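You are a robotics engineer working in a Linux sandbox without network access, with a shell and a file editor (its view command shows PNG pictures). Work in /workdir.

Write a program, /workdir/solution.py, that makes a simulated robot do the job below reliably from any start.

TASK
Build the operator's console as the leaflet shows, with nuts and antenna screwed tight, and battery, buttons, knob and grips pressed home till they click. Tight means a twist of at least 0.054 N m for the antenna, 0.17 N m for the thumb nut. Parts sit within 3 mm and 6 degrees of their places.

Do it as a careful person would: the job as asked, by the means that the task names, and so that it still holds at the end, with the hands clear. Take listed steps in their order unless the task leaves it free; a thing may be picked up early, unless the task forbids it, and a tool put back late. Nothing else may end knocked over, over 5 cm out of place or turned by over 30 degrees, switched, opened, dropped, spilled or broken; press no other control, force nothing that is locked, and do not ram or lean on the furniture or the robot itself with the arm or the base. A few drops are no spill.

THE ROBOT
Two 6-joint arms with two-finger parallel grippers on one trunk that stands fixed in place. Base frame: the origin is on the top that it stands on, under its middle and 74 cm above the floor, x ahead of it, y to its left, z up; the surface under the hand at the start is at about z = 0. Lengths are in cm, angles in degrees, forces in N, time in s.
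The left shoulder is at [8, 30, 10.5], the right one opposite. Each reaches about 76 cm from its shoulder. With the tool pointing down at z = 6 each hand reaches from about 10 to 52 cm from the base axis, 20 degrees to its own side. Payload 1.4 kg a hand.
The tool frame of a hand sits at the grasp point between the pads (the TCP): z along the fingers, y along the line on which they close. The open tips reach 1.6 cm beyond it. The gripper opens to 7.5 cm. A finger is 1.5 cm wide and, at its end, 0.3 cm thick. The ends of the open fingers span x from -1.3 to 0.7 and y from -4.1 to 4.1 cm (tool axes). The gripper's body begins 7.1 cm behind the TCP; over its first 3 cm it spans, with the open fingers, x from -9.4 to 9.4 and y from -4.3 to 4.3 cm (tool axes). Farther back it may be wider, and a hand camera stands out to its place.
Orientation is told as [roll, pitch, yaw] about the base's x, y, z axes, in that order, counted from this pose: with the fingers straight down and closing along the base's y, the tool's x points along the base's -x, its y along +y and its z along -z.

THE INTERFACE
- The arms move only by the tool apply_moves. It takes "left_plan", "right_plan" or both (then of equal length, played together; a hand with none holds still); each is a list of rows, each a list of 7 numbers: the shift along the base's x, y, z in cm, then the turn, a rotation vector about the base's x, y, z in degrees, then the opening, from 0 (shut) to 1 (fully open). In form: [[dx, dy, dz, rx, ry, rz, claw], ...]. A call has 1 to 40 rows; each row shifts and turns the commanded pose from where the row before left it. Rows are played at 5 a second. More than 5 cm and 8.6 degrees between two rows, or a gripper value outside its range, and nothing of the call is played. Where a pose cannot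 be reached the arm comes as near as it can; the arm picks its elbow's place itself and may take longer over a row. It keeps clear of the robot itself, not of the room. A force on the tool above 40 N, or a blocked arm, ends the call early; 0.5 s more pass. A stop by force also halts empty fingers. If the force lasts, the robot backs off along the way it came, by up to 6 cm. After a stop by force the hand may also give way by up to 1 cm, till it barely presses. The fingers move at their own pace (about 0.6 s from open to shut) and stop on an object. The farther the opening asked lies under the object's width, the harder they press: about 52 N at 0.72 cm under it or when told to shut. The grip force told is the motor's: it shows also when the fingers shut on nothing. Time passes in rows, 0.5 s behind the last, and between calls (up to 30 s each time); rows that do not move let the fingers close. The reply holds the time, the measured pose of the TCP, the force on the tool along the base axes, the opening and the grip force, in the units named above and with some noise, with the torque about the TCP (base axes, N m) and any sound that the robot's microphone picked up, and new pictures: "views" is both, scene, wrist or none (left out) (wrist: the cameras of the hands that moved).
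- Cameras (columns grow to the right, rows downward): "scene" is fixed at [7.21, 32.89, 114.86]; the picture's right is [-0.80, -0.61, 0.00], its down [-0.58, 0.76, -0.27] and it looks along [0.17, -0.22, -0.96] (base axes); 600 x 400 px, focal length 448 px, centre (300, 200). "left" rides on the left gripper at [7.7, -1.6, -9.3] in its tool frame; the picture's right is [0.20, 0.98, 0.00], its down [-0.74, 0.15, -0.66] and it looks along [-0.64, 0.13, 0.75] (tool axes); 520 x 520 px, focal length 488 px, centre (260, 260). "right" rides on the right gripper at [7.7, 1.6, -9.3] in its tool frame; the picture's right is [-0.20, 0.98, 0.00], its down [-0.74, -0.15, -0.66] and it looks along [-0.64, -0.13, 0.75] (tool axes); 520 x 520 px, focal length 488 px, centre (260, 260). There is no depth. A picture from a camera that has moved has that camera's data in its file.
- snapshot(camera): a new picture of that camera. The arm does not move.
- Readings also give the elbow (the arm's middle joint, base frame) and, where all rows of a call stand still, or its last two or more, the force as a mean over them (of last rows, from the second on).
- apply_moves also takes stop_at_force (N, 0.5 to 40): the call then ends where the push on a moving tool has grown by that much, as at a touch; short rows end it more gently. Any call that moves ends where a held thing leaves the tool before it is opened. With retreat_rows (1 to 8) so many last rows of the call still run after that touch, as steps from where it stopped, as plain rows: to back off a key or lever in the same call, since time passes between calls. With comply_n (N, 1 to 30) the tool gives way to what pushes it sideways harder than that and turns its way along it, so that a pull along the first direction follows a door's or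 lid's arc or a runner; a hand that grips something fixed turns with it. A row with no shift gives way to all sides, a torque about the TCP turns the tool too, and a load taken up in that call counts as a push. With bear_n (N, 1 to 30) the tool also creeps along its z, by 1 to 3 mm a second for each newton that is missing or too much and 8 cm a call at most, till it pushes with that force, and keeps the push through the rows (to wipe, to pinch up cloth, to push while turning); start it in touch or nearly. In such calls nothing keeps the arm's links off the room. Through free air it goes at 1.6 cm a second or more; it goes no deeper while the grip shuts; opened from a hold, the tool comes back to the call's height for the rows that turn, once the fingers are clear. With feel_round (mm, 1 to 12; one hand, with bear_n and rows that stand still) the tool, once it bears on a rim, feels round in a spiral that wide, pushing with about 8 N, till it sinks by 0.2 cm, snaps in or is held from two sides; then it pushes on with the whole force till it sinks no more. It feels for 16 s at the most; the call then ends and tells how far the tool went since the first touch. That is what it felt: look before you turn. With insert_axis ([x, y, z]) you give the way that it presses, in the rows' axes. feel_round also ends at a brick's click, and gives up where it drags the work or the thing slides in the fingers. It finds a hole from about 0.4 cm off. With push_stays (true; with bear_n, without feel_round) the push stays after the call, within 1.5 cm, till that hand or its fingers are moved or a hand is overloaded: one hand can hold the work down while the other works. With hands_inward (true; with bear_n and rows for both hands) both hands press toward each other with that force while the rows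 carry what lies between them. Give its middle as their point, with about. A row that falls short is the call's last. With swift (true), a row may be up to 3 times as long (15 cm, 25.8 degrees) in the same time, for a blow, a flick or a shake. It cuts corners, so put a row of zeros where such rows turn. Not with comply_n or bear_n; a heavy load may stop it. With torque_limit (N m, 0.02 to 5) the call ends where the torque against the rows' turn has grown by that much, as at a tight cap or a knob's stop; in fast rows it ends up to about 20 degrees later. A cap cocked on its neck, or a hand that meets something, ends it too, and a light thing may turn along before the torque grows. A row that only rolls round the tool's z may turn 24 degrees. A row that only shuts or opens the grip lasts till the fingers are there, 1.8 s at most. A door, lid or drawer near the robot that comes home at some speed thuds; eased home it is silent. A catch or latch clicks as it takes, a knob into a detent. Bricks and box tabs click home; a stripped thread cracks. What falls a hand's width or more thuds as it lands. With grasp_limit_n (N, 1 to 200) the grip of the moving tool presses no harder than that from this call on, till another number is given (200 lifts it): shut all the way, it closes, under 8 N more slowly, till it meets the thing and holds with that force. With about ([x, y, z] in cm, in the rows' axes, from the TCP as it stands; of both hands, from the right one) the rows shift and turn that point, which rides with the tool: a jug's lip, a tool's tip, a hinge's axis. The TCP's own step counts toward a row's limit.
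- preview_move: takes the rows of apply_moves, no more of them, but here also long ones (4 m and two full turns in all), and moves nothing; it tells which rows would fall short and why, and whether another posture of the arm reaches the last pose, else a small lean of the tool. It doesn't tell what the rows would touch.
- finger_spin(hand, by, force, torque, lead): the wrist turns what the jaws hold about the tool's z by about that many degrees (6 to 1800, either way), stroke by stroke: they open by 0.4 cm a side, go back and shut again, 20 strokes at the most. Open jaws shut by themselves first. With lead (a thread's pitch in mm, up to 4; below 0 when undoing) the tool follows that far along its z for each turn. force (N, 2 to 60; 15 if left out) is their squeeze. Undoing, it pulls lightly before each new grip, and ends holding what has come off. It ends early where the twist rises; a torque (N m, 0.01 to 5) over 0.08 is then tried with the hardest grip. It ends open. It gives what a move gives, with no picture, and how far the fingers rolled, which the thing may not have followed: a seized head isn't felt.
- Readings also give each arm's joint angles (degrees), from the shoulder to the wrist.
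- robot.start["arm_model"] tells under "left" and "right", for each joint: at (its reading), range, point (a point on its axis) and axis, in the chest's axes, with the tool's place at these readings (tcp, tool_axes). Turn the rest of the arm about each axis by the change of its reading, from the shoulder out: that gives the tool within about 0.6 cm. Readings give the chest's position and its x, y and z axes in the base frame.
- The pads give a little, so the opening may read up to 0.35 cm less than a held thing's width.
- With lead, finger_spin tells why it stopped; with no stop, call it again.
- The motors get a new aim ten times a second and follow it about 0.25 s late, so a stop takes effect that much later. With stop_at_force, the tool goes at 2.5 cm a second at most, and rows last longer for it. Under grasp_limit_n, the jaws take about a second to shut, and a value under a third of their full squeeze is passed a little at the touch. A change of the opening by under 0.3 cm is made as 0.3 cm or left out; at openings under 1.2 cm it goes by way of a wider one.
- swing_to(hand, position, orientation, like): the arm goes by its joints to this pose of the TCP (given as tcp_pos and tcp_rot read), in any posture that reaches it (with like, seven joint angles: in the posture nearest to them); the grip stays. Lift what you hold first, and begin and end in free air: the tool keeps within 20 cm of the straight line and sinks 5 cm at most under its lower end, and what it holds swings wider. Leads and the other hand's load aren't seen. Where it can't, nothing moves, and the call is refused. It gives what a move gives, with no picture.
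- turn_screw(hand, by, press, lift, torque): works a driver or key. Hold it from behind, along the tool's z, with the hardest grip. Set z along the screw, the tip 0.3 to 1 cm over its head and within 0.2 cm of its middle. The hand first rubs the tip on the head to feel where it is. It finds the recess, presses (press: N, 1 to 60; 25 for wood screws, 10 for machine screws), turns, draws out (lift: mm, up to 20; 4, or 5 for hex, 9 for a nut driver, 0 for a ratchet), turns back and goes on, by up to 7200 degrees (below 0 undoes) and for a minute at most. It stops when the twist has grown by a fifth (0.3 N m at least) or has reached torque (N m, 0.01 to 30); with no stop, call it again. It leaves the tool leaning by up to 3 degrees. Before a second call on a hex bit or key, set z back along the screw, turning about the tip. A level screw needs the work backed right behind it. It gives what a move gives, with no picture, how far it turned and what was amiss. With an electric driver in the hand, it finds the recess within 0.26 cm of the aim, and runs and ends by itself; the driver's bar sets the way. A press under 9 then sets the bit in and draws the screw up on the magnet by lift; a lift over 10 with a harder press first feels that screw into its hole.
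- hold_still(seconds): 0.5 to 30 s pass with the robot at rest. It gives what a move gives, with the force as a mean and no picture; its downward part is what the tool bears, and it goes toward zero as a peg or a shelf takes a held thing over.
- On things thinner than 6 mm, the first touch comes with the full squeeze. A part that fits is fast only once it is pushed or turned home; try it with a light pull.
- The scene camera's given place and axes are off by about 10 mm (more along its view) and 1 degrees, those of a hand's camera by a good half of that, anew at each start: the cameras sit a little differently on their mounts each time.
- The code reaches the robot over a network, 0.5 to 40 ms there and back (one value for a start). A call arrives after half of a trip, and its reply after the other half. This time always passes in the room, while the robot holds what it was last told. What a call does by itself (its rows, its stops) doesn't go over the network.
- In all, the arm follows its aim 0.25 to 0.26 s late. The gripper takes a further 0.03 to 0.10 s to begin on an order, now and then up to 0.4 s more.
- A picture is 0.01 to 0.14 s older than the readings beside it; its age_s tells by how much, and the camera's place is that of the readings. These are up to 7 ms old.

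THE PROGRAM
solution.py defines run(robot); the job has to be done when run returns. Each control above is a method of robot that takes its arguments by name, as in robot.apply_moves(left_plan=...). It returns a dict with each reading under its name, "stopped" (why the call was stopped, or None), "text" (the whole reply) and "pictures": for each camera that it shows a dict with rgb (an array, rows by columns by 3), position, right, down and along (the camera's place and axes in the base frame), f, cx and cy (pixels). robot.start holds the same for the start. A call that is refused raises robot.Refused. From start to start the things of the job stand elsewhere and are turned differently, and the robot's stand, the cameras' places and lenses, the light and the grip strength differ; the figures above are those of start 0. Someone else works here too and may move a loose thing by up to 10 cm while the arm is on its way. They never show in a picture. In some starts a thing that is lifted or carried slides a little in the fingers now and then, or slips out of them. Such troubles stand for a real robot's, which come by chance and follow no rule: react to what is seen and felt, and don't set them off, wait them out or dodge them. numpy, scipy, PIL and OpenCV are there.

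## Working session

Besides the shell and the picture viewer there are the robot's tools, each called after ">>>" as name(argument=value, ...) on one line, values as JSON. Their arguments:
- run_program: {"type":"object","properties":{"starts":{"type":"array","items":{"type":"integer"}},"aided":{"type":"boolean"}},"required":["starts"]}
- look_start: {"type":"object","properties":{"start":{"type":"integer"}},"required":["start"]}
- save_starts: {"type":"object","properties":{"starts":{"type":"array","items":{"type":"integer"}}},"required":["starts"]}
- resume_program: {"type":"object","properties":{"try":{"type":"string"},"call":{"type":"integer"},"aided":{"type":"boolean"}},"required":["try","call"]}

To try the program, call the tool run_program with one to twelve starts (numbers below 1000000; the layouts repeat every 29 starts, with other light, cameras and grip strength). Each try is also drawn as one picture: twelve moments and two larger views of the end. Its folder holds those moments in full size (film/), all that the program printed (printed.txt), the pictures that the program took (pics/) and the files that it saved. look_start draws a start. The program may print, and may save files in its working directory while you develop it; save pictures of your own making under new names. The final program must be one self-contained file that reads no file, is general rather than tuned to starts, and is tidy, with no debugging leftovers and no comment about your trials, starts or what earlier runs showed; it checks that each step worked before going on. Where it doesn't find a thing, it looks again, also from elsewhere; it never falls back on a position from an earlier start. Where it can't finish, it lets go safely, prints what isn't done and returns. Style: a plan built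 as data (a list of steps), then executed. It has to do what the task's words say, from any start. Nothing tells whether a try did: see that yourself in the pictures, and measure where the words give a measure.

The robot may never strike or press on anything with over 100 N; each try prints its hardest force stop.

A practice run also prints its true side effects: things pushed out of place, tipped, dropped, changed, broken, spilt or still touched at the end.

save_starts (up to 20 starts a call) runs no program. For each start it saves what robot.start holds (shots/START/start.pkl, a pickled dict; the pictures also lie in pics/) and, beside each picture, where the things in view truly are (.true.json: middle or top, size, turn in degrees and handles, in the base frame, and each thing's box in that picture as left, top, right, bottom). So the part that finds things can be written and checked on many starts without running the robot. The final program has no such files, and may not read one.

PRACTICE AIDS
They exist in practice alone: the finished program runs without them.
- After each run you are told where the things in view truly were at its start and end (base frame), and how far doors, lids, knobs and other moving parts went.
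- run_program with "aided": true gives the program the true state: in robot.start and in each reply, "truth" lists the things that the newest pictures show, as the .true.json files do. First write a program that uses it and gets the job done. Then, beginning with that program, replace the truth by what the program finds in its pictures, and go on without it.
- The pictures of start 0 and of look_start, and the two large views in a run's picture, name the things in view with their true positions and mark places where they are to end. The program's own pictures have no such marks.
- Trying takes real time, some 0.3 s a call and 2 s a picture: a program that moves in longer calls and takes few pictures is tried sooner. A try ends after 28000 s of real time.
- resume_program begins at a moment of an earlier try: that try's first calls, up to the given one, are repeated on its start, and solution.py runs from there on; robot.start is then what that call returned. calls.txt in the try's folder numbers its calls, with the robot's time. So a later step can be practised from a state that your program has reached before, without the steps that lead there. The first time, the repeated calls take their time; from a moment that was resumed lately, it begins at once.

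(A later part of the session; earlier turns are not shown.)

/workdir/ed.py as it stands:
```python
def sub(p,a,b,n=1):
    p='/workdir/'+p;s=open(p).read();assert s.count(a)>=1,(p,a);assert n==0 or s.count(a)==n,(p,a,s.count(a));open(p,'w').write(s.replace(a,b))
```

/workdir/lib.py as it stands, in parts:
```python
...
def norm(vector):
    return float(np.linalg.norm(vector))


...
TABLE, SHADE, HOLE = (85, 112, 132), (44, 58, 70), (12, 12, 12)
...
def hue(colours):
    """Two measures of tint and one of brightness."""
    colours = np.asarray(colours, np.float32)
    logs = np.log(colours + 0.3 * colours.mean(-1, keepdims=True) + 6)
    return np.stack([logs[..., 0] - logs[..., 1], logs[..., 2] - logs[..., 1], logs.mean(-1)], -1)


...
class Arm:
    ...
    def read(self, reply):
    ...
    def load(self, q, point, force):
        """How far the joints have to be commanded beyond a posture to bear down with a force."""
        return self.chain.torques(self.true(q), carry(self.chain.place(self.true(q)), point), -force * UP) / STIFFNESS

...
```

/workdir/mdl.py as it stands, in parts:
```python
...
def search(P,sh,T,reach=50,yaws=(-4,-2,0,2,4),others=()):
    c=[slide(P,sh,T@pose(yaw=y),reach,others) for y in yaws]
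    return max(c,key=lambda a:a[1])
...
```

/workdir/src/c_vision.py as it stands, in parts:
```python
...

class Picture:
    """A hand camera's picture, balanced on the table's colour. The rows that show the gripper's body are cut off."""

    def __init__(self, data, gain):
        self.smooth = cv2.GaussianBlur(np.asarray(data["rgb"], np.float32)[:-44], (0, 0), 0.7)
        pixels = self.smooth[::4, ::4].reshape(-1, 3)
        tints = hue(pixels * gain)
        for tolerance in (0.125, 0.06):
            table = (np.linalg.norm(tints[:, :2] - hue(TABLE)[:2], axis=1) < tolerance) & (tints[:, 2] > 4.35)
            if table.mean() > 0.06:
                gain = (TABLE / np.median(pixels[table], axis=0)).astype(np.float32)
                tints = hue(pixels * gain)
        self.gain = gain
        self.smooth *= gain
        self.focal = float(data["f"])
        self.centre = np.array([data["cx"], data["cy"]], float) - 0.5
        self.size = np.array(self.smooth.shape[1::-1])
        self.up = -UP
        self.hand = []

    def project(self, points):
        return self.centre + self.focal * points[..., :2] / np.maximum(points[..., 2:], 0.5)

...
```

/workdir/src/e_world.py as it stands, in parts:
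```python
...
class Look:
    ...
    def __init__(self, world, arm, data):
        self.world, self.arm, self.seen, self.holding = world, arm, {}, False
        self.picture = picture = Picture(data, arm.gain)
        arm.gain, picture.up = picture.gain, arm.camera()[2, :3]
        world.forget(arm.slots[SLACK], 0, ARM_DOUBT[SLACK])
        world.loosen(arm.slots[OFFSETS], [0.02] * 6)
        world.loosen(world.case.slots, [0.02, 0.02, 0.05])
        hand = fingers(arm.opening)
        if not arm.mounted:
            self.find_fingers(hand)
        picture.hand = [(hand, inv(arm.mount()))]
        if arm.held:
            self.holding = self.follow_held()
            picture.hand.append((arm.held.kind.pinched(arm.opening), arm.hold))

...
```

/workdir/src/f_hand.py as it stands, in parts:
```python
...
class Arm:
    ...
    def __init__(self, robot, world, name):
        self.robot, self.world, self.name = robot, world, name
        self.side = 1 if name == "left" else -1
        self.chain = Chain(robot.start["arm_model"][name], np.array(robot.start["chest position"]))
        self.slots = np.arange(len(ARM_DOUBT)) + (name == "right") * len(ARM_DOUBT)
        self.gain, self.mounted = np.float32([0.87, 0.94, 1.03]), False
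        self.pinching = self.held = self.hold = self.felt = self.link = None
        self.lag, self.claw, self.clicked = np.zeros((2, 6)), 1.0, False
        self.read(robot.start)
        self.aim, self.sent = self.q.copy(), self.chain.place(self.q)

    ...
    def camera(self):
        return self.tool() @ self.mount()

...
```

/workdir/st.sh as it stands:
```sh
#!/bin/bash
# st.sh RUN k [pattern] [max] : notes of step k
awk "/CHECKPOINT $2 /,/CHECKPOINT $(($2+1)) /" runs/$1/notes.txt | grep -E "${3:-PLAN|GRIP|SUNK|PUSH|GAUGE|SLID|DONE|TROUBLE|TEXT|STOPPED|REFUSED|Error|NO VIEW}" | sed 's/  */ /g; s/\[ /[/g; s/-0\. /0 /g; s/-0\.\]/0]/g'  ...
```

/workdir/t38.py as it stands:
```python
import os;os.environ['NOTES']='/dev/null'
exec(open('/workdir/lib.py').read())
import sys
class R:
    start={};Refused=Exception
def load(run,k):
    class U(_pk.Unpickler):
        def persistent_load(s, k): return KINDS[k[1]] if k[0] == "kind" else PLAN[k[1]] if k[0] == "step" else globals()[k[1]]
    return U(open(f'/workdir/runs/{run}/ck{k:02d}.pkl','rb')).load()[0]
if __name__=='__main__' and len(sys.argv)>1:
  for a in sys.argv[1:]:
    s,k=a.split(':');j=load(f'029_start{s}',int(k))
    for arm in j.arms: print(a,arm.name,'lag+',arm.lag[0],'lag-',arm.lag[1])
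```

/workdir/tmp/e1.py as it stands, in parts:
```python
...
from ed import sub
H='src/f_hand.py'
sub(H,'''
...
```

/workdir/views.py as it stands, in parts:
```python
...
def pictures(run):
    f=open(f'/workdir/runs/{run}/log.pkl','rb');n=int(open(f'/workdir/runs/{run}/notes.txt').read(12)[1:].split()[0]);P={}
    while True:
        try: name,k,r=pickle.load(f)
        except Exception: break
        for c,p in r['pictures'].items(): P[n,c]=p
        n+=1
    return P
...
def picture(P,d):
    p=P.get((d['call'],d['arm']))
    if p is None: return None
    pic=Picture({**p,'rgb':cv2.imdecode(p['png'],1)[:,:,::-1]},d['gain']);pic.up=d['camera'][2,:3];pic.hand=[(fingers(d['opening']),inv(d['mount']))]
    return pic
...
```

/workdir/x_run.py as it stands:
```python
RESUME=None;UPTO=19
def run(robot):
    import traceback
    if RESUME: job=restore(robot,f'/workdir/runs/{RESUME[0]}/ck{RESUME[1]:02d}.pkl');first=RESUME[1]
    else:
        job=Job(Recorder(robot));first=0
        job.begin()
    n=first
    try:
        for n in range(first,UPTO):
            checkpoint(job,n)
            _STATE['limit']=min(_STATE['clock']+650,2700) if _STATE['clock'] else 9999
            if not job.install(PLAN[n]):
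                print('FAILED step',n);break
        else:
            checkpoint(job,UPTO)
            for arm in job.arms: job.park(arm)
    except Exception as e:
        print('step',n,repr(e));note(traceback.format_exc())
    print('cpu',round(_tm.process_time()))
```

```bash
cd /workdir; cat replay.py | head -60; cat > t47.py <<'E'
import sys,pickle,cv2,numpy as np
def pics(run):
    f=open(f'/workdir/runs/{run}/log.pkl','rb');n=int(open(f'/workdir/runs/{run}/notes.txt').read(12)[1:].split()[0])
    while True:
        try: name,k,r=pickle.load(f)
        except EOFError: break
        for c,p in r['pictures'].items():
            if c!='scene': yield n,c,p
        n+=1
if __name__=='__main__':
    ims=[]
    for run,calls in (('030_start7',(8,9,760,761,762)),('030_start22',(0,4,5,58,59))):
        row=[]
        for n,c,p in pics(run):
            if n in calls and c=='left':
                im=cv2.imdecode(p['png'],1);print(run,n,np.median(im.reshape(-1,3),0)[::-1]);row.append(cv2.resize(im,(260,260),interpolation=cv2.INTER_AREA))
            if n>max(calls): break
        ims.append(np.hstack(row))
    cv2.imwrite('tmp/s.png',np.vstack(ims))
E
python t47.py
```

```text
# replay.py RUN [upto]: feeds a log's pictures through the world model (cwd scratch)
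import sys,pickle,json,glob
exec(open('/workdir/lib.py').read())
def entries(run):
    f=open(f'/workdir/runs/{run}/log.pkl','rb')
    while True:
        try: name,k,r=pickle.load(f)
        except EOFError: return
        for p in r['pictures'].values(): p['rgb']=cv2.imdecode(p['png'],1)[:,:,::-1]
        yield name,k,r
def truths(s):
    out=[]
    for f in glob.glob(f'/workdir/shots/{s%29}/pics/*.true.json'):
        d=json.load(open(f));d=d if isinstance(d,list) else d.get('things',d)
        out+=[(t['name'],np.array(t.get('centre') or t.get('middle')),t.get('yaw',0)) for t in d]
    return out
class R: pass
def replay(run):
    _os.makedirs(run,exist_ok=True);_os.chdir(run)
    global _LOG;_LOG=None
    it=entries(run);r=R();r.start=next(it)[2];job=Job(r);_STATE['calls']=0
    for a in job.arms: job.look(a,r.start)
    for n,(name,k,rep) in enumerate(it,1):
        _STATE['calls']=n
        for a in job.arms:
            if a.name+'_tcp_pos' in rep: a.read(rep)
        for a in job.arms:
            if a.name in rep['pictures']: job.look(a,rep)
    _os.chdir('..');return job
if __name__=='__main__' and sys.argv[0].endswith('replay.py'):
  for run in sys.argv[1:]:
    t0=_tm.process_time();job=replay(run);w=job.world;tr=truths(int(run.split('start')[1]));bad=[]
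    for t in w.things:
        c=[norm(p[:2]-w.state[t.slots[:2]]) for n,p,y in tr if n==t.kind.name]
        if t.known and len(c) and min(c)>1.5 and (t.kind.count==1 or len({tuple(p.round()) for n,p,y in tr if n==t.kind.name})==2): bad.append((t.kind.name,round(min(c),1)))
    print(run,'missing',[t.kind.name for t in w.things if not t.known],'off',bad,'cpu',round(_tm.process_time()-t0),[a.mounted for a in job.arms])
030_start7 8 [100. 120. 123.]
030_start7 9 [102. 122. 125.]
030_start7 760 [ 95. 114. 117.]
030_start7 761 [ 99. 118. 121.]
030_start7 762 [ 94. 113. 116.]
030_start22 0 [69. 76. 79.]
030_start22 4 [ 99. 122. 130.]
030_start22 5 [ 96. 125. 144.]
030_start22 58 [ 92. 116. 124.]
030_start22 59 [ 90. 117. 130.]
```

View /workdir/tmp/s.png

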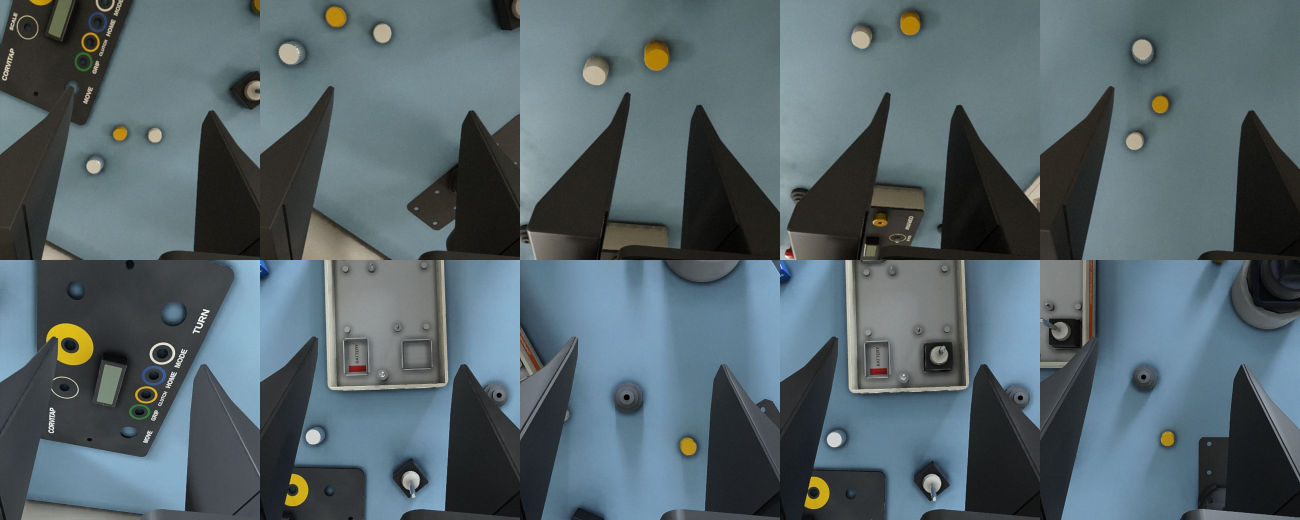

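```bash
cd /workdir; cat lib.py | head -20; cat > t48.py <<'E'
# cache small pictures of runs
import sys,pickle,cv2,numpy as np,glob,os
from t47 import pics
for d in sorted(glob.glob('runs/02[89]_*')+glob.glob('runs/030_*')):
    run=os.path.basename(d)
    if os.path.exists(f'tmp/px_{run}.pkl'): continue
    out=[]
    for n,c,p in pics(run):
        im=cv2.imdecode(p['png'],1)[:,:,::-1]
        out.append((n,c,cv2.GaussianBlur(im.astype(np.float32)[:-44],(0,0),0.7)[::8,::8].round().astype(np.uint8)))
    pickle.dump(out,open(f'tmp/px_{run}.pkl','wb'))
E
time python t48.py; ls tmp/px_* | wc -l
cat > t49.py <<'E'
import pickle,glob,numpy as np
exec(open('/workdir/lib.py').read())
def old(pixels,gain):
    tints = hue(pixels * gain)
    for tolerance in (0.125, 0.06):
        table = (np.linalg.norm(tints[:, :2] - hue(TABLE)[:2], axis=1) < tolerance) & (tints[:, 2] > 4.35)
        if table.mean() > 0.06:
            gain = (TABLE / np.median(pixels[table], axis=0)).astype(np.float32)
            tints = hue(pixels * gain)
    return gain
for f in sorted(glob.glob('tmp/px_*.pkl')):
    P=pickle.load(open(f,'rb'));s=f[7:-4]
    for cam in ('left','right'):
        g=np.float32([0.87, 0.94, 1.03]);G=[]
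        for n,c,p in P:
            if c==cam: g=old(p.reshape(-1,3).astype(np.float32),g);G.append(np.log(g))
        G=np.array(G);T=np.c_[G[:,0]-G[:,1],G[:,2]-G[:,1],G[:,1]]
        m=np.median(T,0);s+=f' | {len(T)} '+' '.join(f'{m[i]:+.2f}[{T[:,i].min()-m[i]:+.2f},{T[:,i].max()-m[i]:+.2f}]' for i in range(3))
    print(s)
E
python t49.py
```

```text
from collections import namedtuple
from contextlib import suppress
from functools import cached_property
from itertools import islice

import cv2
import numpy as np
from scipy.spatial import ConvexHull
from scipy.spatial.transform import Rotation

cv2.setNumThreads(1)


# ----------------------------------------------------------------------------------------------
# Poses: 4 x 4 matrices, lengths in cm, angles in degrees
# ----------------------------------------------------------------------------------------------

DOWN = np.diag([-1.0, 1.0, -1.0])
UP = np.array([0.0, 0.0, 1.0])

25
028_start0 | 33 -0.10[-0.01,+0.01] +0.11[-0.01,+0.01] -0.32[-0.09,+0.16] | 32 -0.05[-0.05,+0.03] +0.07[-0.02,+0.02] +0.03[-0.19,+0.21]
029_start1 | 120 -0.06[-0.10,+0.02] +0.08[-0.02,+0.02] -0.02[-0.18,+0.31] | 215 -0.04[-0.06,+0.03] +0.11[-0.02,+0.02] +0.04[-0.15,+0.42]
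029_start10 | 192 -0.16[-0.03,+0.04] +0.16[-0.02,+0.02] -0.15[-0.37,+0.26] | 106 -0.11[-0.03,+0.06] +0.12[-0.02,+0.02] -0.16[-0.26,+0.36]
029_start11 | 180 -0.13[-0.07,+0.03] +0.12[-0.03,+0.04] +0.25[-0.40,+0.33] | 183 -0.13[-0.06,+0.02] +0.11[-0.03,+0.05] +0.11[-0.30,+0.33]
029_start12 | 220 -0.06[-0.04,+0.05] +0.07[-0.02,+0.02] -0.05[-0.29,+0.36] | 94 -0.13[-0.03,+0.03] +0.12[-0.01,+0.03] -0.29[-0.29,+0.27]
029_start2 | 105 -0.09[-0.03,+0.04] +0.05[-0.01,+0.01] -0.18[-0.26,+0.26] | 391 -0.06[-0.06,+0.06] +0.04[-0.03,+0.03] -0.17[-0.24,+0.46]
029_start3 | 133 -0.02[-0.02,+0.03] +0.08[-0.02,+0.02] +0.32[-0.42,+0.15] | 24 +0.00[-0.03,+0.02] +0.08[-0.01,+0.01] +0.01[-0.31,+0.30]
029_start4 | 178 -0.00[-0.07,+0.04] +0.06[-0.03,+0.03] +0.00[-0.39,+0.32] | 147 -0.06[-0.06,+0.06] +0.05[-0.03,+0.03] -0.01[-0.21,+0.33]
029_start5 | 253 -0.15[-0.06,+0.04] +0.17[-0.03,+0.02] -0.06[-0.50,+0.40] | 101 -0.18[-0.01,+0.07] +0.18[-0.02,+0.01] -0.36[-0.16,+0.38]
029_start6 | 218 -0.11[-0.02,+0.05] +0.12[-0.02,+0.02] -0.14[-0.20,+0.25] | 91 +0.02[-0.03,+0.03] +0.03[-0.01,+0.02] -0.22[-0.28,+0.26]
029_start7 | 149 -0.10[-0.12,+0.03] +0.13[-0.02,+0.03] -0.09[-0.46,+0.33] | 946 -0.06[-0.06,+0.05] +0.06[-0.03,+0.02] -0.09[-0.26,+0.33]
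029_start8 | 174 -0.10[-0.05,+0.03] +0.13[-0.03,+0.04] -0.02[-0.27,+0.25] | 130 -0.14[-0.05,+0.03] +0.14[-0.02,+0.04] -0.16[-0.17,+0.27]
029_start9 | 155 -0.04[-0.06,+0.03] +0.08[-0.04,+0.02] +0.06[-0.44,+0.33] | 182 -0.05[-0.05,+0.04] +0.07[-0.04,+0.03] +0.06[-0.32,+0.31]
030_start1 | 56 -0.06[-0.04,+0.03] +0.08[-0.02,+0.01] -0.03[-0.25,+0.26] | 201 -0.04[-0.05,+0.03] +0.10[-0.03,+0.04] +0.10[-0.28,+0.35]
030_start11 | 120 -0.13[-0.03,+0.02] +0.12[-0.02,+0.02] +0.21[-0.34,+0.32] | 81 -0.12[-0.06,+0.02] +0.11[-0.03,+0.03] +0.09[-0.32,+0.41]
030_start16 | 296 -0.10[-0.06,+0.03] +0.08[-0.03,+0.02] +0.13[-0.46,+0.38] | 105 -0.09[-0.02,+0.02] +0.05[-0.02,+0.02] +0.18[-0.28,+0.32]
030_start17 | 56 -0.12[-0.04,+0.03] +0.13[-0.03,+0.02] +0.11[-0.42,+0.30] | 242 -0.12[-0.05,+0.03] +0.13[-0.03,+0.01] +0.01[-0.33,+0.32]
030_start2 | 26 -0.09[-0.02,+0.01] +0.05[-0.01,+0.01] -0.32[-0.12,+0.22] | 346 -0.06[-0.06,+0.06] +0.05[-0.03,+0.03] -0.15[-0.24,+0.49]
030_start22 | 110 -0.01[-0.24,+0.03] +0.02[-0.01,+0.17] -0.13[-0.17,+1.11] | 121 -0.04[-0.03,+0.04] +0.01[-0.02,+0.01] -0.14[-0.24,+0.41]
030_start23 | 284 -0.10[-0.05,+0.04] +0.12[-0.02,+0.03] -0.06[-0.34,+0.35] | 28 -0.06[-0.04,+0.03] +0.11[-0.03,+0.01] -0.00[-0.17,+0.15]
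030_start25 | 88 -0.09[-0.03,+0.03] +0.06[-0.02,+0.02] +0.04[-0.29,+0.23] | 56 -0.04[-0.02,+0.05] +0.02[-0.02,+0.02] -0.14[-0.22,+0.29]
030_start3 | 61 -0.01[-0.06,+0.02] +0.08[-0.02,+0.04] +0.10[-0.45,+0.32] | 118 +0.00[-0.03,+0.03] +0.09[-0.02,+0.05] +0.04[-0.35,+0.52]
030_start6 | 244 -0.11[-0.03,+0.04] +0.12[-0.02,+0.02] -0.15[-0.34,+0.30] | 101 +0.01[-0.04,+0.04] +0.04[-0.02,+0.02] -0.25[-0.20,+0.28]
030_start7 | 107 -0.32[-0.03,+0.24] +0.27[-0.14,+0.08] -0.23[-0.43,+1.42] | 261 -0.07[-0.06,+0.05] +0.06[-0.03,+0.02] -0.11[-0.27,+0.39]
030_start9 | 157 -0.04[-0.05,+0.03] +0.08[-0.04,+0.02] +0.01[-0.41,+0.35] | 164 -0.05[-0.06,+0.04] +0.07[-0.04,+0.02] +0.03[-0.28,+0.33]
real	0m57.584s
user	0m49.013s
sys	0m8.596s
```

```bash
cd /workdir; cat > t50.py <<'E'
import pickle,glob,numpy as np
exec(open('/workdir/lib.py').read())
exec(open('t49.py').read().split("for f in")[0].split('\n',2)[2])
def new(pixels,gains):
    tints = hue(pixels * np.median(gains, axis=0)) - hue(TABLE)
    blue = tints[:, 1] - tints[:, 0]
    table = (np.abs(blue - 0.08) < 0.2) & (tints[:, 2] > -0.7)
    if table.mean() < 0.06:
        return gains[-1]
    table &= blue > np.quantile(blue[table], 0.8) - 0.1
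    gains.append((TABLE / np.median(pixels[table], axis=0)).astype(np.float32))
    return gains[-1]
tint=lambda G:(lambda G:np.c_[G[:,0]-G[:,1],G[:,2]-G[:,1],G[:,1]])(np.log(np.array(G)))
for f in sorted(glob.glob('tmp/px_*.pkl')):
    P=pickle.load(open(f,'rb'));s=f[7:-4]
    for cam in ('left','right'):
        g=np.float32([0.87, 0.94, 1.03]);gs=[g];G=[];H=[]
        for n,c,p in P:
            if c==cam: p=p.reshape(-1,3).astype(np.float32);g=old(p,g);G.append(g);H.append(new(p,gs))
        G,T=tint(G),tint(H);D=np.abs(G-T)
        m=np.median(T,0);s+=f' | {len(T)-len(gs)+1} '+' '.join(f'[{T[:,i].min()-m[i]:+.2f},{T[:,i].max()-m[i]:+.2f}]' for i in (0,2))+f' d {D[:,:2].max():.2f} {np.quantile(D[:,:2].max(1),.9):.3f} {D[:,2].max():.2f}'
    print(s)
E
python t50.py
```

```text
028_start0 | 0 [-0.01,+0.01] [-0.09,+0.16] d 0.01 0.005 0.01 | 0 [-0.05,+0.03] [-0.19,+0.21] d 0.01 0.010 0.01
029_start1 | 0 [-0.06,+0.03] [-0.17,+0.29] d 0.05 0.009 0.09 | 4 [-0.06,+0.03] [-0.15,+0.42] d 0.02 0.011 0.01
029_start10 | 0 [-0.03,+0.05] [-0.36,+0.25] d 0.01 0.008 0.01 | 0 [-0.03,+0.05] [-0.26,+0.36] d 0.02 0.010 0.03
029_start11 | 0 [-0.04,+0.03] [-0.38,+0.32] d 0.07 0.014 0.23 | 5 [-0.06,+0.03] [-0.30,+0.32] d 0.02 0.011 0.03
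029_start12 | 0 [-0.03,+0.06] [-0.29,+0.31] d 0.02 0.010 0.05 | 4 [-0.03,+0.03] [-0.28,+0.27] d 0.02 0.008 0.16
029_start2 | 0 [-0.03,+0.04] [-0.26,+0.25] d 0.01 0.007 0.02 | 2 [-0.06,+0.06] [-0.21,+0.46] d 0.02 0.009 0.07
029_start3 | 0 [-0.02,+0.03] [-0.36,+0.13] d 0.02 0.013 0.08 | 6 [-0.03,+0.03] [-0.32,+0.29] d 0.01 0.013 0.04
029_start4 | 1 [-0.07,+0.04] [-0.38,+0.31] d 0.02 0.008 0.07 | 4 [-0.07,+0.06] [-0.21,+0.35] d 0.03 0.013 0.09
029_start5 | 0 [-0.05,+0.04] [-0.50,+0.38] d 0.03 0.010 0.03 | 0 [-0.01,+0.07] [-0.16,+0.36] d 0.01 0.007 0.03
029_start6 | 0 [-0.02,+0.04] [-0.20,+0.25] d 0.01 0.009 0.01 | 1 [-0.03,+0.03] [-0.27,+0.25] d 0.01 0.008 0.02
029_start7 | 0 [-0.06,+0.04] [-0.38,+0.29] d 0.10 0.010 0.07 | 2 [-0.06,+0.05] [-0.26,+0.32] d 0.02 0.009 0.05
029_start8 | 0 [-0.05,+0.03] [-0.27,+0.25] d 0.02 0.011 0.08 | 2 [-0.05,+0.03] [-0.18,+0.24] d 0.02 0.009 0.03
029_start9 | 0 [-0.07,+0.03] [-0.42,+0.33] d 0.02 0.011 0.12 | 1 [-0.05,+0.04] [-0.32,+0.29] d 0.02 0.012 0.04
030_start1 | 0 [-0.04,+0.03] [-0.24,+0.25] d 0.01 0.011 0.02 | 2 [-0.04,+0.03] [-0.28,+0.32] d 0.02 0.012 0.03
030_start11 | 3 [-0.03,+0.02] [-0.33,+0.29] d 0.02 0.012 0.04 | 12 [-0.06,+0.02] [-0.29,+0.41] d 0.03 0.012 0.03
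030_start16 | 3 [-0.06,+0.03] [-0.46,+0.38] d 0.02 0.012 0.07 | 0 [-0.02,+0.02] [-0.28,+0.29] d 0.01 0.011 0.03
030_start17 | 0 [-0.03,+0.03] [-0.41,+0.27] d 0.02 0.011 0.03 | 1 [-0.05,+0.04] [-0.32,+0.29] d 0.02 0.009 0.04
030_start2 | 0 [-0.02,+0.01] [-0.13,+0.21] d 0.01 0.007 0.03 | 3 [-0.06,+0.06] [-0.24,+0.49] d 0.02 0.009 0.07
030_start22 | 0 [-0.03,+0.03] [-0.21,+0.19] d 0.25 0.010 1.13 | 0 [-0.04,+0.04] [-0.24,+0.38] d 0.01 0.010 0.02
030_start23 | 3 [-0.05,+0.05] [-0.35,+0.33] d 0.02 0.010 0.07 | 0 [-0.05,+0.03] [-0.16,+0.15] d 0.01 0.011 0.02
030_start25 | 20 [-0.03,+0.03] [-0.29,+0.22] d 0.01 0.009 0.02 | 4 [-0.02,+0.05] [-0.23,+0.27] d 0.01 0.010 0.05
030_start3 | 0 [-0.07,+0.02] [-0.43,+0.30] d 0.03 0.014 0.11 | 3 [-0.04,+0.72] [-0.38,+0.30] d 0.76 0.043 0.38
030_start6 | 0 [-0.03,+0.03] [-0.33,+0.29] d 0.01 0.009 0.03 | 1 [-0.04,+0.04] [-0.20,+0.26] d 0.01 0.009 0.01
030_start7 | 0 [-0.04,+0.03] [-0.31,+0.11] d 0.26 0.239 1.27 | 1 [-0.06,+0.05] [-0.27,+0.39] d 0.01 0.009 0.05
030_start9 | 0 [-0.05,+0.03] [-0.41,+0.33] d 0.02 0.011 0.14 | 1 [-0.06,+0.03] [-0.38,+0.33] d 0.02 0.012 0.12
```

```bash
cd /workdir; cat > t51.py <<'E'
exec(open('t50.py').read().split("for f in sorted")[0].replace('split("for f in")','split("for "+"f in")'))
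P=pickle.load(open('tmp/px_030_start3.pkl','rb'));gs=[np.float32([0.87, 0.94, 1.03])];ims=[]
for n,c,p in P:
    if c=='right':
        g=new(p.reshape(-1,3).astype(np.float32),gs);t=tint([g])[0]
        if abs(t[0])>.06: print(n,t.round(2));ims.append(cv2.resize(p[:,:,::-1],(130,120)))
cv2.imwrite('tmp/s.png',np.hstack(ims[:10]))
E
python t51.py
```

```text
176 [0.73 0.75 0.19]
```

View /workdir/tmp/s.png

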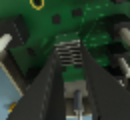

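```bash
cd /workdir; cp -r src backup/src_05; cat ed.py; python - <<'E'
from ed import sub
sub('src/c_vision.py','''class Picture:
    """A hand camera's picture, balanced on the table's colour. The rows that show the gripper's body are cut off."""

    def __init__(self, data, gain):
        self.smooth = cv2.GaussianBlur(np.asarray(data["rgb"], np.float32)[:-44], (0, 0), 0.7)
        pixels = self.smooth[::4, ::4].reshape(-1, 3)
        tints = hue(pixels * gain)
        for tolerance in (0.125, 0.06):
            table = (np.linalg.norm(tints[:, :2] - hue(TABLE)[:2], axis=1) < tolerance) & (tints[:, 2] > 4.35)
            if table.mean() > 0.06:
                gain = (TABLE / np.median(pixels[table], axis=0)).astype(np.float32)
                tints = hue(pixels * gain)
        self.gain = gain
        self.smooth *= gain
''','''def balance(pixels, gains):
    """The gain that gives the table, the bluest large area, its own colour; gains keeps those of earlier pictures."""
    red, blue, light = (hue(pixels * np.median(gains, axis=0)) - hue(TABLE)).T
    table = (np.abs(blue - red - 0.08) < 0.2) & (np.abs(blue + red) < 0.16) & (light > -0.7)
    if table.mean() > 0.06:
        table &= blue - red > np.quantile((blue - red)[table], 0.8) - 0.1
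        gains.append(TABLE / np.median(pixels[table], axis=0))
    return np.float32(gains[-1])


class Picture:
    """A hand camera's picture, balanced on the table's colour. The rows that show the gripper's body are cut off."""

    def __init__(self, data, gains):
        self.smooth = cv2.GaussianBlur(np.asarray(data["rgb"], np.float32)[:-44], (0, 0), 0.7)
        self.smooth *= balance(self.smooth[::4, ::4].reshape(-1, 3), gains)
''')
sub('src/e_world.py','''Picture(data, arm.gain)
        arm.gain, picture.up = picture.gain, arm.camera()[2, :3]''','''Picture(data, arm.gains)
        picture.up = arm.camera()[2, :3]''')
sub('src/f_hand.py','self.gain, self.mounted = np.float32([0.87, 0.94, 1.03]), False','self.gains, self.mounted = [(0.87, 0.94, 1.03)], False')
E
grep -n "gain\b" x_run.py src/*.py harness.py views.py t38.py 2>/dev/null | grep -v "^src/c_vision" | head; ./go.sh - 19; sed -i 's/H.append(new(p,gs))/H.append(balance(p,gs))/' t50.py; python t50.py | awk '{print $1, $7,$8,$9, $15,$16,$17}' | column -c 200
```

```text
def sub(p,a,b,n=1):
    p='/workdir/'+p;s=open(p).read();assert s.count(a)>=1,(p,a);assert n==0 or s.count(a)==n,(p,a,s.count(a));open(p,'w').write(s.replace(a,b))
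src/f_hand.py:5:    """Something did not go as planned; the step is taken up again from what is seen."""
src/f_hand.py:171:        """Lowers a point of the tool to a height in free air, again where the shoulder stuck or overshot."""
src/f_hand.py:205:        """Commands a posture outright, which makes the commanded pose known again after a stop."""
src/g_paths.py:145:        """A way up, across and down again, as low as it can be but not under level; None if there is none."""
src/i_job.py:92:        """The loose things of a kind; looks again, closer and from elsewhere, until there is one."""
src/i_job.py:302:        """Opens the fingers round a part on its thread, turns them back and shuts them again."""
harness.py:43:    _pk.dump(dict(call=_STATE["calls"], arm=a.name, camera=a.camera(), mount=a.mount(), opening=a.opening, gain=a.gain, held=a.held and (a.held.kind.name, a.hold, a.felt),
views.py:20:    pic=Picture({**p,'rgb':cv2.imdecode(p['png'],1)[:,:,::-1]},d['gain']);pic.up=d['camera'][2,:3];pic.hand=[(fingers(d['opening']),inv(d['mount']))]bash: column: command not found
```

```bash
cd /workdir; cat x_run.py; grep -E "^\[(20[3-9]|2[1-8][0-9]) " runs/030_start3/notes.txt | grep -E "PLAN|GRIP|SUNK|PUSH|GAUGE|SLID|TRUTH|TROUBLE|home|LOOK|track (case|face)|held" | sed 's/  */ /g; s/\[ /[/g' | cut -c1-135 | head -120
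```

```text
RESUME=None;UPTO=19
def run(robot):
    import traceback
    if RESUME: job=restore(robot,f'/workdir/runs/{RESUME[0]}/ck{RESUME[1]:02d}.pkl');first=RESUME[1]
    else:
        job=Job(Recorder(robot));first=0
        job.begin()
    n=first
    try:
        for n in range(first,UPTO):
            checkpoint(job,n)
            _STATE['limit']=min(_STATE['clock']+650,2700) if _STATE['clock'] else 9999
            if not job.install(PLAN[n]):
                print('FAILED step',n);break
        else:
            checkpoint(job,UPTO)
            for arm in job.arms: job.park(arm)
    except Exception as e:
        print('step',n,repr(e));note(traceback.format_exc())
    print('cpu',round(_tm.process_time()))
[204 301s] track case 0.00 edges 0.72 like 0.28 surprise 6.29 share 0.36 bare 0.00 [0.08 -0.06 0.11] True
[204 301s] LOOK right [30.45 -12.16 10.56] seen ['case', 'joystick module', 'white button']
[204 301s] GAUGE circuit board edges 0.75 like 0.62 surprise 0.91 share 0.63 [0.05 -0. 0.1 -0.19 -0.13 -0.22]
[204 301s] TRUTH circuit board [31.5 -12. 3.3] -90.00 tilt 0 foot [1.2, 5.3]
[204 301s] PLAN face panel 9.67 left [56.64 24.69] lean [16. -0.] None 1.80
[206 307s] track face panel 0.00 edges 0.43 like 0.64 surprise 55.15 share 0.33 bare 0.01 [0.11 -0.29 0.69] False
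[206 307s] track face panel 0.70 edges 0.81 like 0.75 surprise 56.50 share 0.33 bare 0.01 [0.52 -0.3 0.71] False
[206 307s] LOOK left [56.81 24.17 7.63] seen []
[206 307s] TROUBLE the face panel is not where it was
[207 309s] LOOK left [56.87 24.17 13.95] seen []
[208 315s] track face panel 0.00 edges 0.92 like 0.76 surprise 4.10 share 0.90 bare 0.03 [-0.01 -0.01 0.22] True
[208 315s] LOOK left [55.75 22.97 14.92] seen ['face panel']
[208 315s] PLAN face panel 9.68 left [56.6 24.62] lean [16. -0.] None 1.80
[209 321s] track face panel 0.00 edges 0.81 like 0.74 surprise 12.65 share 0.35 bare 0.06 [0.21 -0.06 -0.03] True
[209 321s] LOOK left [55.96 24.34 8.51] seen ['face panel']
[209 321s] home 13.31 over 6.40 tilt 7.31
[211 323s] track face panel 0.00 edges 0.71 like 0.76 surprise 7.75 share 0.29 bare 0.02 [-0.14 0.12 0. ] True
[211 323s] LOOK left [56.7 24.41 3.03] seen ['face panel']
[211 323s] home 1.35 over 0.93 tilt 0.16
[213 325s] track face panel 0.00 edges 0.70 like 0.78 surprise 3.96 share 0.28 bare 0.01 [-0.08 0.04 0.07] True
[213 325s] LOOK left [56.44 24.55 2.56] seen ['face panel']
[213 325s] home 0.88 over 0.45 tilt 0.32
[215 327s] track face panel 0.00 edges 0.69 like 0.78 surprise 6.89 share 0.30 bare 0.02 [-0.09 0.03 -0.14] True
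[215 327s] LOOK left [56.34 24.6 2.18] seen ['face panel']
[217 328s] track face panel 0.15 edges 0.70 like 0.79 surprise 4.29 share 0.30 bare 0.03 [-0.08 0.11 -0.1 ] True
[217 328s] GRIP face panel left opening 2.38 pad in part [-0.04 0.03 1.21] off [0.03 0.02 -0.07 -0.39 -0.09 -0.27]
[217 328s] LOOK left [56.33 24.56 2.17] seen ['face panel']
[218 335s] held 1 edges 0.69 like 0.76 surprise 0.33 [0.01 0. -0. 0.12 0.22 0.01]
[218 335s] held 4 edges 0.69 like 0.75 surprise 0.04 [0.02 0. -0. 0.14 0.21 0.01]
[218 335s] LOOK left [30.1 -11.88 11.14] seen []
[218 335s] home 3.40 over 1.07 tilt 2.36
[219 335s] held 1 edges 0.69 like 0.75 surprise 0.39 [0.01 0. -0. 0.13 0.24 -0.01]
[219 335s] held 4 edges 0.69 like 0.75 surprise 0.05 [0.02 0. -0. 0.15 0.22 -0.01]
[219 335s] LOOK left [30.1 -11.88 11.14] seen []
[219 335s] home 3.40 over 1.07 tilt 2.36
[221 337s] held 1 edges 0.68 like 0.76 surprise 0.41 [0.01 0. -0. 0.13 0.23 -0.01]
[221 337s] held 4 edges 0.68 like 0.76 surprise 0.04 [0.02 0. -0. 0.15 0.23 0.01]
[221 337s] LOOK left [30.41 -11.88 11.09] seen []
[221 337s] home 0.98 over 1.01 tilt 2.02
[222 339s] home 1.75 over 0.74 tilt 4.72
[225 341s] held 1 edges 0.67 like 0.74 surprise 3.09 [0.01 0.01 -0.01 0.3 0.67 0.42]
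[225 341s] held 4 edges 0.67 like 0.74 surprise 0.26 [0.02 0.01 -0.01 0.31 0.61 0.46]
[225 341s] LOOK left [30.24 -11.78 7.64] seen []
[225 341s] home 1.77 over 0.07 tilt 0.28
[231 349s] held 1 edges 0.66 like 0.74 surprise 2.94 [0.01 0.01 -0. 0.3 0.69 0.42]
[231 349s] held 4 edges 0.66 like 0.74 surprise 0.27 [0.01 0.01 -0.01 0.32 0.62 0.47]
[231 349s] LOOK left [30.32 -11.79 7.64] seen []
[231 349s] home 1.06 over 0.07 tilt 0.25
[237 357s] held 1 edges 0.65 like 0.74 surprise 2.80 [-0. 0.01 -0. 0.29 0.74 0.41]
[237 357s] held 4 edges 0.66 like 0.74 surprise 0.26 [0.01 0.01 -0.01 0.32 0.65 0.47]
[237 357s] LOOK left [30.31 -11.8 7.67] seen []
[237 357s] home 0.98 over 0.10 tilt 0.20
[243 364s] held 1 edges 0.67 like 0.75 surprise 2.93 [0.01 0.01 -0.01 0.29 0.68 0.42]
[243 364s] held 4 edges 0.66 like 0.74 surprise 0.27 [0.02 0.01 -0.02 0.32 0.61 0.47]
[243 364s] LOOK left [30.31 -11.79 7.67] seen []
[243 364s] home 1.08 over 0.10 tilt 0.20
[249 372s] held 1 edges 0.67 like 0.73 surprise 2.93 [0.01 0.01 -0.01 0.29 0.69 0.43]
[249 372s] held 4 edges 0.66 like 0.73 surprise 0.25 [0.01 0.01 -0.01 0.32 0.65 0.47]
[249 372s] LOOK left [30.31 -11.8 7.71] seen []
[249 372s] home 0.97 over 0.14 tilt 0.32
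[255 380s] held 1 edges 0.66 like 0.73 surprise 2.68 [0. 0.01 -0. 0.29 0.74 0.4 ]
[255 380s] held 4 edges 0.66 like 0.72 surprise 0.24 [0.01 0.01 -0.01 0.31 0.66 0.45]
[255 380s] LOOK left [30.3 -11.78 7.69] seen []
[255 380s] home 1.10 over 0.12 tilt 0.41
[261 388s] held 1 edges 0.67 like 0.74 surprise 2.72 [-0. 0.01 -0. 0.28 0.75 0.41]
[261 388s] held 4 edges 0.67 like 0.74 surprise 0.26 [0.01 0.01 -0.02 0.32 0.65 0.46]
[261 388s] LOOK left [30.29 -11.76 7.68] seen []
[263 391s] held 1 edges 0.67 like 0.74 surprise 2.72 [-0. 0.01 -0.01 0.29 0.76 0.41]
[263 391s] held 4 edges 0.65 like 0.74 surprise 0.23 [0. 0.01 -0.01 0.31 0.71 0.45]
[263 391s] LOOK left [30.3 -11.77 7.53] seen []
[263 391s] SUNK face panel [0, 0, 0] below entry 0.04 [-0.1 -0.06 1.36 0.36 -0.2 0.01]
[263 391s] TRUTH face panel [31.4 -11.9 6.3] -89.00 tilt 1 foot [5.2, 7.3]
[264 393s] home 0.94 over 0.25 tilt 0.43
[266 394s] held 1 edges 0.67 like 0.74 surprise 2.70 [-0. 0.01 -0.01 0.29 0.77 0.41]
[266 394s] held 4 edges 0.68 like 0.74 surprise 0.23 [0.01 0.01 -0.01 0.3 0.71 0.43]
[266 394s] LOOK left [30.31 -11.8 7.77] seen []
[266 394s] home 1.31 over 0.24 tilt 0.39
[272 402s] held 1 edges 0.66 like 0.74 surprise 2.72 [-0. 0.01 -0.01 0.29 0.78 0.41]
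[272 402s] held 4 edges 0.68 like 0.73 surprise 0.24 [0.01 0.01 -0.02 0.3 0.7 0.44]
[272 402s] LOOK left [30.4 -11.95 7.68] seen []
[272 402s] home 0.64 over 0.16 tilt 0.92
[274 405s] held 1 edges 0.67 like 0.77 surprise 5.28 [0.09 0.01 0.01 0.37 -2.79 0.37]
[274 405s] held 4 edges 0.68 like 0.77 surprise 0.41 [0.09 0.01 0. 0.39 -2.83 0.39]
[274 405s] SLID 29.21 5.52 [0.09 0.01 0.01 0.37 -2.79 0.37]
[274 405s] LOOK left [30.39 -11.87 6.94] seen ['circuit board']
[274 405s] SUNK face panel [0, 0, 0] below entry 0.59 [0.03 0.05 0.82 0.55 -2.72 0.49]
[274 405s] TRUTH face panel [31.5 -12. 5.7] -89.00 tilt 3 foot [4.0, 7.4]
[276 408s] PUSH lay [-0.01 0.02 0.78 0.85 -3.22 0.48] [1.3, 0.1, 10.1]
[276 408s] TRUTH face panel [31.5 -12. 5.7] -89.00 tilt 3 foot [4.0, 7.4]
[279 412s] track case 0.00 edges 0.10 like 0.20 surprise 12.51 share 0.17 bare 0.00 [-0.13 0.38 -0.04] False
[279 412s] track case 0.70 edges 0.10 like 0.21 surprise 5.45 share 0.17 bare 0.00 [-1.58 0.41 -0.01] False
[279 412s] LOOK left [30.47 -11.74 14.49] seen ['antenna', 'stop button']
[279 412s] GAUGE face panel edges 0.89 like 0.75 surprise 12.47 share 0.32 [-0.02 0.05 0.85 0.01 -2.95 0.71]
[279 412s] TROUBLE the face panel is not down on its seat
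[279 412s] PLAN face panel 2.43 right [30.33 -12.17] lean [-0. -0.] None 1.80
[281 419s] track face panel 0.00 edges 0.26 like 0.78 surprise 5.24 share 0.36 bare 0.01 [-0.16 0.12 0.09] False
[281 419s] LOOK right [30.17 -12.13 12.62] seen ['circuit board', 'white button']
[281 419s] TROUBLE the face panel is not where it was
[282 423s] track case 0.00 edges 0.18 like 0.29 surprise 7.87 share 0.38 bare 0.00 [0.05 -0.22 0.02] False
[282 423s] track case 0.70 edges 0.14 like 0.26 surprise 12.88 share 0.38 bare 0.00 [-1.98 -1.46 0.07] False
[282 423s] LOOK right [28.88 -11.76 16.81] seen ['dust boot']
[284 431s] track case 0.00 edges 0.22 like 0.34 surprise 0.39 share 0.19 bare 0.00 [-0.05 0.03 -0.03] False
[284 431s] track case 0.70 edges 0.21 like 0.33 surprise 0.58 share 0.19 bare 0.00 [-0.3 -0.1 0.08] False
[284 431s] LOOK left [31.12 10.56 22.16] seen ['dust boot', 'thumb nut', 'yellow button', 'white button']
[285 434s] track case 0.00 edges 0.20 like 0.45 surprise 1.44 share 0.09 bare 0.00 [-0.03 -0.14 -0.06] False
[285 434s] track case 0.70 edges 0.41 like 0.24 surprise 4.83 share 0.09 bare 0.00 [-1.21 -0.87 -0.03] False
[285 434s] LOOK left [12.88 13.64 22.54] seen ['ball grip']
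[286 437s] track case 0.00 edges 0.18 like 0.56 surprise 1.56 share 0.11 bare 0.00 [-0.04 0.16 0. ] False
[286 437s] track case 0.70 edges 0.34 like 0.39 surprise 2.00 share 0.11 bare 0.00 [-0.51 0.81 0.01] False
[286 437s] LOOK left [46.1 10.44 22.35] seen ['leaflet', 'dust boot', 'yellow button']
[287 439s] LOOK left [45.78 23.55 22.71] seen []
[288 441s] LOOK left [31.48 22.44 22.56] seen ['dial knob', 'white button']
[289 443s] LOOK left [25.72 28.32 16.86] seen ['ball grip', 'dial knob']
```

```bash
cd /workdir; sed -i 's/gain=a.gain,/gain=list(a.gains),/' harness.py; sed -i "s/d\['gain'\]/list(np.atleast_2d(d['gain']))/" views.py; python t50.py | awk '{printf "%s %s %s %s / %s %s %s; ", substr($1,3,1) substr($1,10), $7,$8,$9, $15,$16,$17}'; echo; cat > t52.py <<'E'
import glob,re,os,sys
for d in sorted(glob.glob('runs/029_*')+glob.glob('runs/030_*')):
    L=open(d+'/notes.txt').read().split('CHECKPOINT 5 ')
    if len(L)<2: continue
    L=L[1].split('CHECKPOINT 6 ')[0].split('\n');L=[re.sub(' +',' ',l) for l in L]
    plan=[l for l in L if 'PLAN' in l];g=max(i for i,l in enumerate(L) if 'GRIP' in l) if any('GRIP' in l for l in L) else 0
    s=[i for i,l in enumerate(L) if 'SUNK' in l]
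    if not s: continue
    g=max(i for i,l in enumerate(L[:s[0]]) if 'GRIP' in l);p=[l for l in L[:g] if 'PLAN' in l][-1]
    looks=[l.split('seen ')[1] for l in L[g+2:s[0]] if 'LOOK' in l]
    case=[l for l in open(d+'/notes.txt') if 'TRUTH circuit board' in l][-1]
    print(d[5:],re.search(r'(left|right).*lean \[.*?\]',p).group(0)[:5],re.search(r'lean (\[.*?\])',p).group(1),'looks',len(looks),'case',sum('case' in l for l in looks),'any',sum(l!='[]' for l in looks),[re.search(r'entry (\S+)',L[i]).group(1) for i in s],re.search(r'\[\S* ?\S+ \S+ \S+\] \S+',L[s[0]+1].split('panel')[1]).group(0),re.search(r'board (\[.*?\] \S+)',re.sub(' +',' ',case)).group(1))
E
python t52.py
```

```text
80 0.01 0.005 0.01 / 0.01 0.010 0.01; 91 0.01 0.009 0.09 / 0.02 0.011 0.01; 910 0.01 0.008 0.01 / 0.02 0.009 0.08; 911 0.07 0.014 0.23 / 0.02 0.011 0.02; 912 0.02 0.009 0.05 / 0.01 0.008 0.15; 92 0.01 0.007 0.01 / 0.01 0.009 0.03; 93 0.02 0.014 0.08 / 0.01 0.013 0.04; 94 0.02 0.008 0.07 / 0.02 0.012 0.09; 95 0.01 0.010 0.02 / 0.01 0.007 0.03; 96 0.01 0.009 0.01 / 0.01 0.008 0.02; 97 0.06 0.010 0.14 / 0.02 0.009 0.05; 98 0.02 0.010 0.04 / 0.02 0.009 0.03; 99 0.02 0.011 0.10 / 0.02 0.012 0.02; 01 0.01 0.010 0.01 / 0.02 0.012 0.08; 011 0.02 0.012 0.04 / 0.02 0.010 0.01; 016 0.02 0.012 0.07 / 0.01 0.011 0.03; 017 0.01 0.011 0.03 / 0.02 0.009 0.04; 02 0.01 0.007 0.01 / 0.02 0.009 0.07; 022 0.25 0.010 1.13 / 0.01 0.009 0.02; 023 0.02 0.009 0.07 / 0.01 0.010 0.01; 025 0.01 0.009 0.01 / 0.01 0.008 0.01; 03 0.02 0.011 0.11 / 0.07 0.013 0.34; 06 0.01 0.009 0.02 / 0.01 0.009 0.01; 07 0.26 0.239 1.27 / 0.01 0.009 0.02; 09 0.02 0.011 0.12 / 0.02 0.012 0.02; 
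029_start10 left  [-0. -0.] looks 7 case 0 any 1 ['1.15'] [31.6 7.9 5.1] -90.00 [31.5 8. 3.3] -90.00
029_start11 left  [-0. -0.] looks 7 case 0 any 1 ['1.12'] [26.5 3.1 5.2] -90.00 [26.5 3. 3.3] -90.00
029_start12 left  [-0. -0.] looks 7 case 0 any 7 ['1.10'] [31.5 8.1 5.2] -90.00 [31.5 8. 3.3] -90.00Traceback (most recent call last):
  File "/workdir/t52.py", line 12, in <module>
    print(d[5:],re.search(r'(left|right).*lean \[.*?\]',p).group(0)[:5],re.search(r'lean (\[.*?\])',p).group(1),'looks',len(looks),'case',sum('case' in l for l in looks),'any',sum(l!='[]' for l in looks),[re.search(r'entry (\S+)',L[i]).group(1) for i in s],re.search(r'\[\S* ?\S+ \S+ \S+\] \S+',L[s[0]+1].split('panel')[1]).group(0),re.search(r'board (\[.*?\] \S+)',re.sub(' +',' ',case)).group(1))
                                                                                                                                                                                                                                                                 ^^^^^^^^^^^^^^^^^^^^^^^^^^^^^^^^^^^^^^^^^^^^^^^^^^^^^^^^^^^^^^^^^^^^^^^^
AttributeError: 'NoneType' object has no attribute 'group'
```

```bash
cd /workdir; sed -i "s/re.search(r'\\\\\[\\\\S\* ?\\\\S+ \\\\S+ \\\\S+\\\\\] \\\\S+',L\[s\[0\]+1\].split('panel')\[1\]).group(0)/L[s[0]+1].split('panel')[-1][:34]/" t52.py; python - <<'E'
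s=open('/workdir/t52.py').read()
i=s.index("    print(d[5:]")
s=s[:i]+"""    print(d[5:],p.split()[5],re.search(r'lean (\\[.*?\\])',p).group(1),'looks',len(looks),'case',sum('case' in l for l in looks),'any',sum(l!='[]' for l in looks),[re.search(r'entry (\\S+)',L[i]).group(1) for i in s],L[s[0]+1].split('panel')[-1][:28],re.sub(' +',' ',case).split('board')[-1][:24])
"""
open('/workdir/t52.py','w').write(s)
E
python t52.py; ./st.sh 030_start25 5 'PLAN|GRIP|SUNK|PUSH|GAUGE|SLID|TRUTH|TROUBLE' 14
```

```text
029_start10 3.67 [-0. -0.] looks 7 case 0 any 1 ['1.15']  [31.6 7.9 5.1] -90.00 tilt   [31.5 8. 3.3] -90.00 ti
029_start11 3.15 [-0. -0.] looks 7 case 0 any 1 ['1.12']  [26.5 3.1 5.2] -90.00 tilt   [26.5 3. 3.3] -90.00 ti
029_start12 2.80 [-0. -0.] looks 7 case 0 any 7 ['1.10']  [31.5 8.1 5.2] -90.00 tilt   [31.5 8. 3.3] -90.00 ti
029_start2 9.03 [16. -0.] looks 9 case 0 any 5 ['1.41']  [ 31.5 -12. 5. ] -90.00 til  [ 31.5 -12. 3.3] -90.00
029_start4 3.51 [-0. -0.] looks 7 case 0 any 1 ['1.13']  [31.5 -2.1 5.2] -90.00 tilt  [31.5 -2. 3.3] -90.00 t
029_start5 3.04 [-0. -0.] looks 7 case 0 any 7 ['1.00']  [31.5 18. 5.3] -90.00 tilt   [31.5 18. 3.3] -90.00 t
029_start7 11.95 [16. -0.] looks 9 case 0 any 9 ['0.93']  [ 31.5 -12. 5.5] -90.00 til  [ 31.5 -12. 3.3] -90.00
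029_start8 3.92 [-0. -0.] looks 8 case 0 any 3 ['1.32']  [31.5 -1.9 5. ] -90.00 tilt  [31.5 -2. 3.3] -90.00 t
029_start9 3.43 [-0. -0.] looks 7 case 0 any 1 ['1.26']  [31.5 2.9 5.1] -90.00 tilt   [31.5 3. 3.3] -90.00 ti
030_start1 9.38 [16. -0.] looks 11 case 0 any 11 ['1.32']  [ 31.5 -12. 5. ] -90.00 til  [ 31.5 -12. 3.3] -90.00
030_start11 3.23 [-0. -0.] looks 6 case 0 any 0 ['0.01', '1.20']  [26.6 3.1 6.3] -90.00 tilt   [26.5 3. 3.3] -90.00 ti
030_start16 3.98 [-0. -0.] looks 7 case 0 any 3 ['1.08']  [31.5 18. 5.2] -90.00 tilt   [31.5 18. 3.3] -90.00 t
030_start17 9.78 [16. -0.] looks 10 case 0 any 10 ['1.43']  [ 31.5 -11.9 5. ] -90.00 ti  [ 31.5 -12. 3.3] -90.00
030_start2 9.31 [16. -0.] looks 12 case 0 any 12 ['1.07']  [ 31.5 -12.1 5.3] -90.00 ti  [ 31.5 -12. 3.3] -90.00
030_start23 3.36 [-0. -0.] looks 9 case 0 any 6 ['1.11']  [31.5 18. 5.2] -90.00 tilt   [31.5 18. 3.3] -90.00 t
030_start25 12.95 [25. -0.] looks 12 case 0 any 9 ['-0.26', '0.31']  [31.5 3.5 6.4] -90.00 tilt   [31.5 3. 3.3] -90.00 ti
030_start3 9.68 [16. -0.] looks 11 case 0 any 0 ['0.04', '0.59']  [ 31.4 -11.9 6.3] -89.00 ti  [ 31.5 -12. 3.3] -90.00
030_start6 2.18 [-0. -0.] looks 6 case 0 any 1 ['1.05']  [31.4 8. 5.2] -90.00 tilt 1  [31.5 8. 3.3] -90.00 ti
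030_start7 13.00 [25. -0.] looks 13 case 0 any 13 ['1.13']  [ 31.5 -12.1 5.2] -90.00 ti  [ 31.5 -12. 3.3] -90.00
030_start9 4.82 [-0. -0.] looks 6 case 0 any 1 ['1.17']  [31.5 3. 5.1] -90.00 tilt 1  [31.5 3. 3.3] -90.00 ti
[212 313s] PLAN face panel 12.96 left [57.38 39.17] lean [25. 0] None 1.80
[214 319s] TROUBLE the face panel is not where it was
[216 325s] PLAN face panel 12.95 left [57.25 39.17] lean [25. 0] None 1.80
[234 350s] GRIP face panel left opening 5.58 pad in part [0.01 -0.01 1.32] off [-0.04 0 -0.16 0.38 -1.22 -0.21]
[285 414s] SUNK face panel [0, 0, 0] below entry -0.26 [-0.21 -0.03 1.66 1.58 -1.14 0.21]
[285 414s] TRUTH face panel [31.5 3.5 6.4] -90.00 tilt 2 foot [5.1, 7.7]
[321 462s] SUNK face panel [0, 0, 0] below entry 0.31 [0.18 0.33 1.09 2.18 -3.54 0.01]
[321 462s] TRUTH face panel [31.3 3.2 5.7] -90.00 tilt 3 foot [4.0, 7.5]
[323 465s] PUSH lay [0.06 0.5 0.98 3.17 -3.92 0.4 ] [-0.1, -4.3, 14.4]
[323 465s] TRUTH face panel [31.3 3.2 5.7] -90.00 tilt 3 foot [4.0, 7.4]
[326 468s] GAUGE face panel edges 0.87 like 0.87 surprise 28.50 share 0.28 [0.21 -0.02 1.44 0.27 -4.22 -0.38]
[326 468s] TROUBLE the face panel is not down on its seat
[326 468s] PLAN face panel 5.42 right [31.8 2.48] lean [8. 0] None 1.80
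[328 474s] TROUBLE the face panel is not where it was
```

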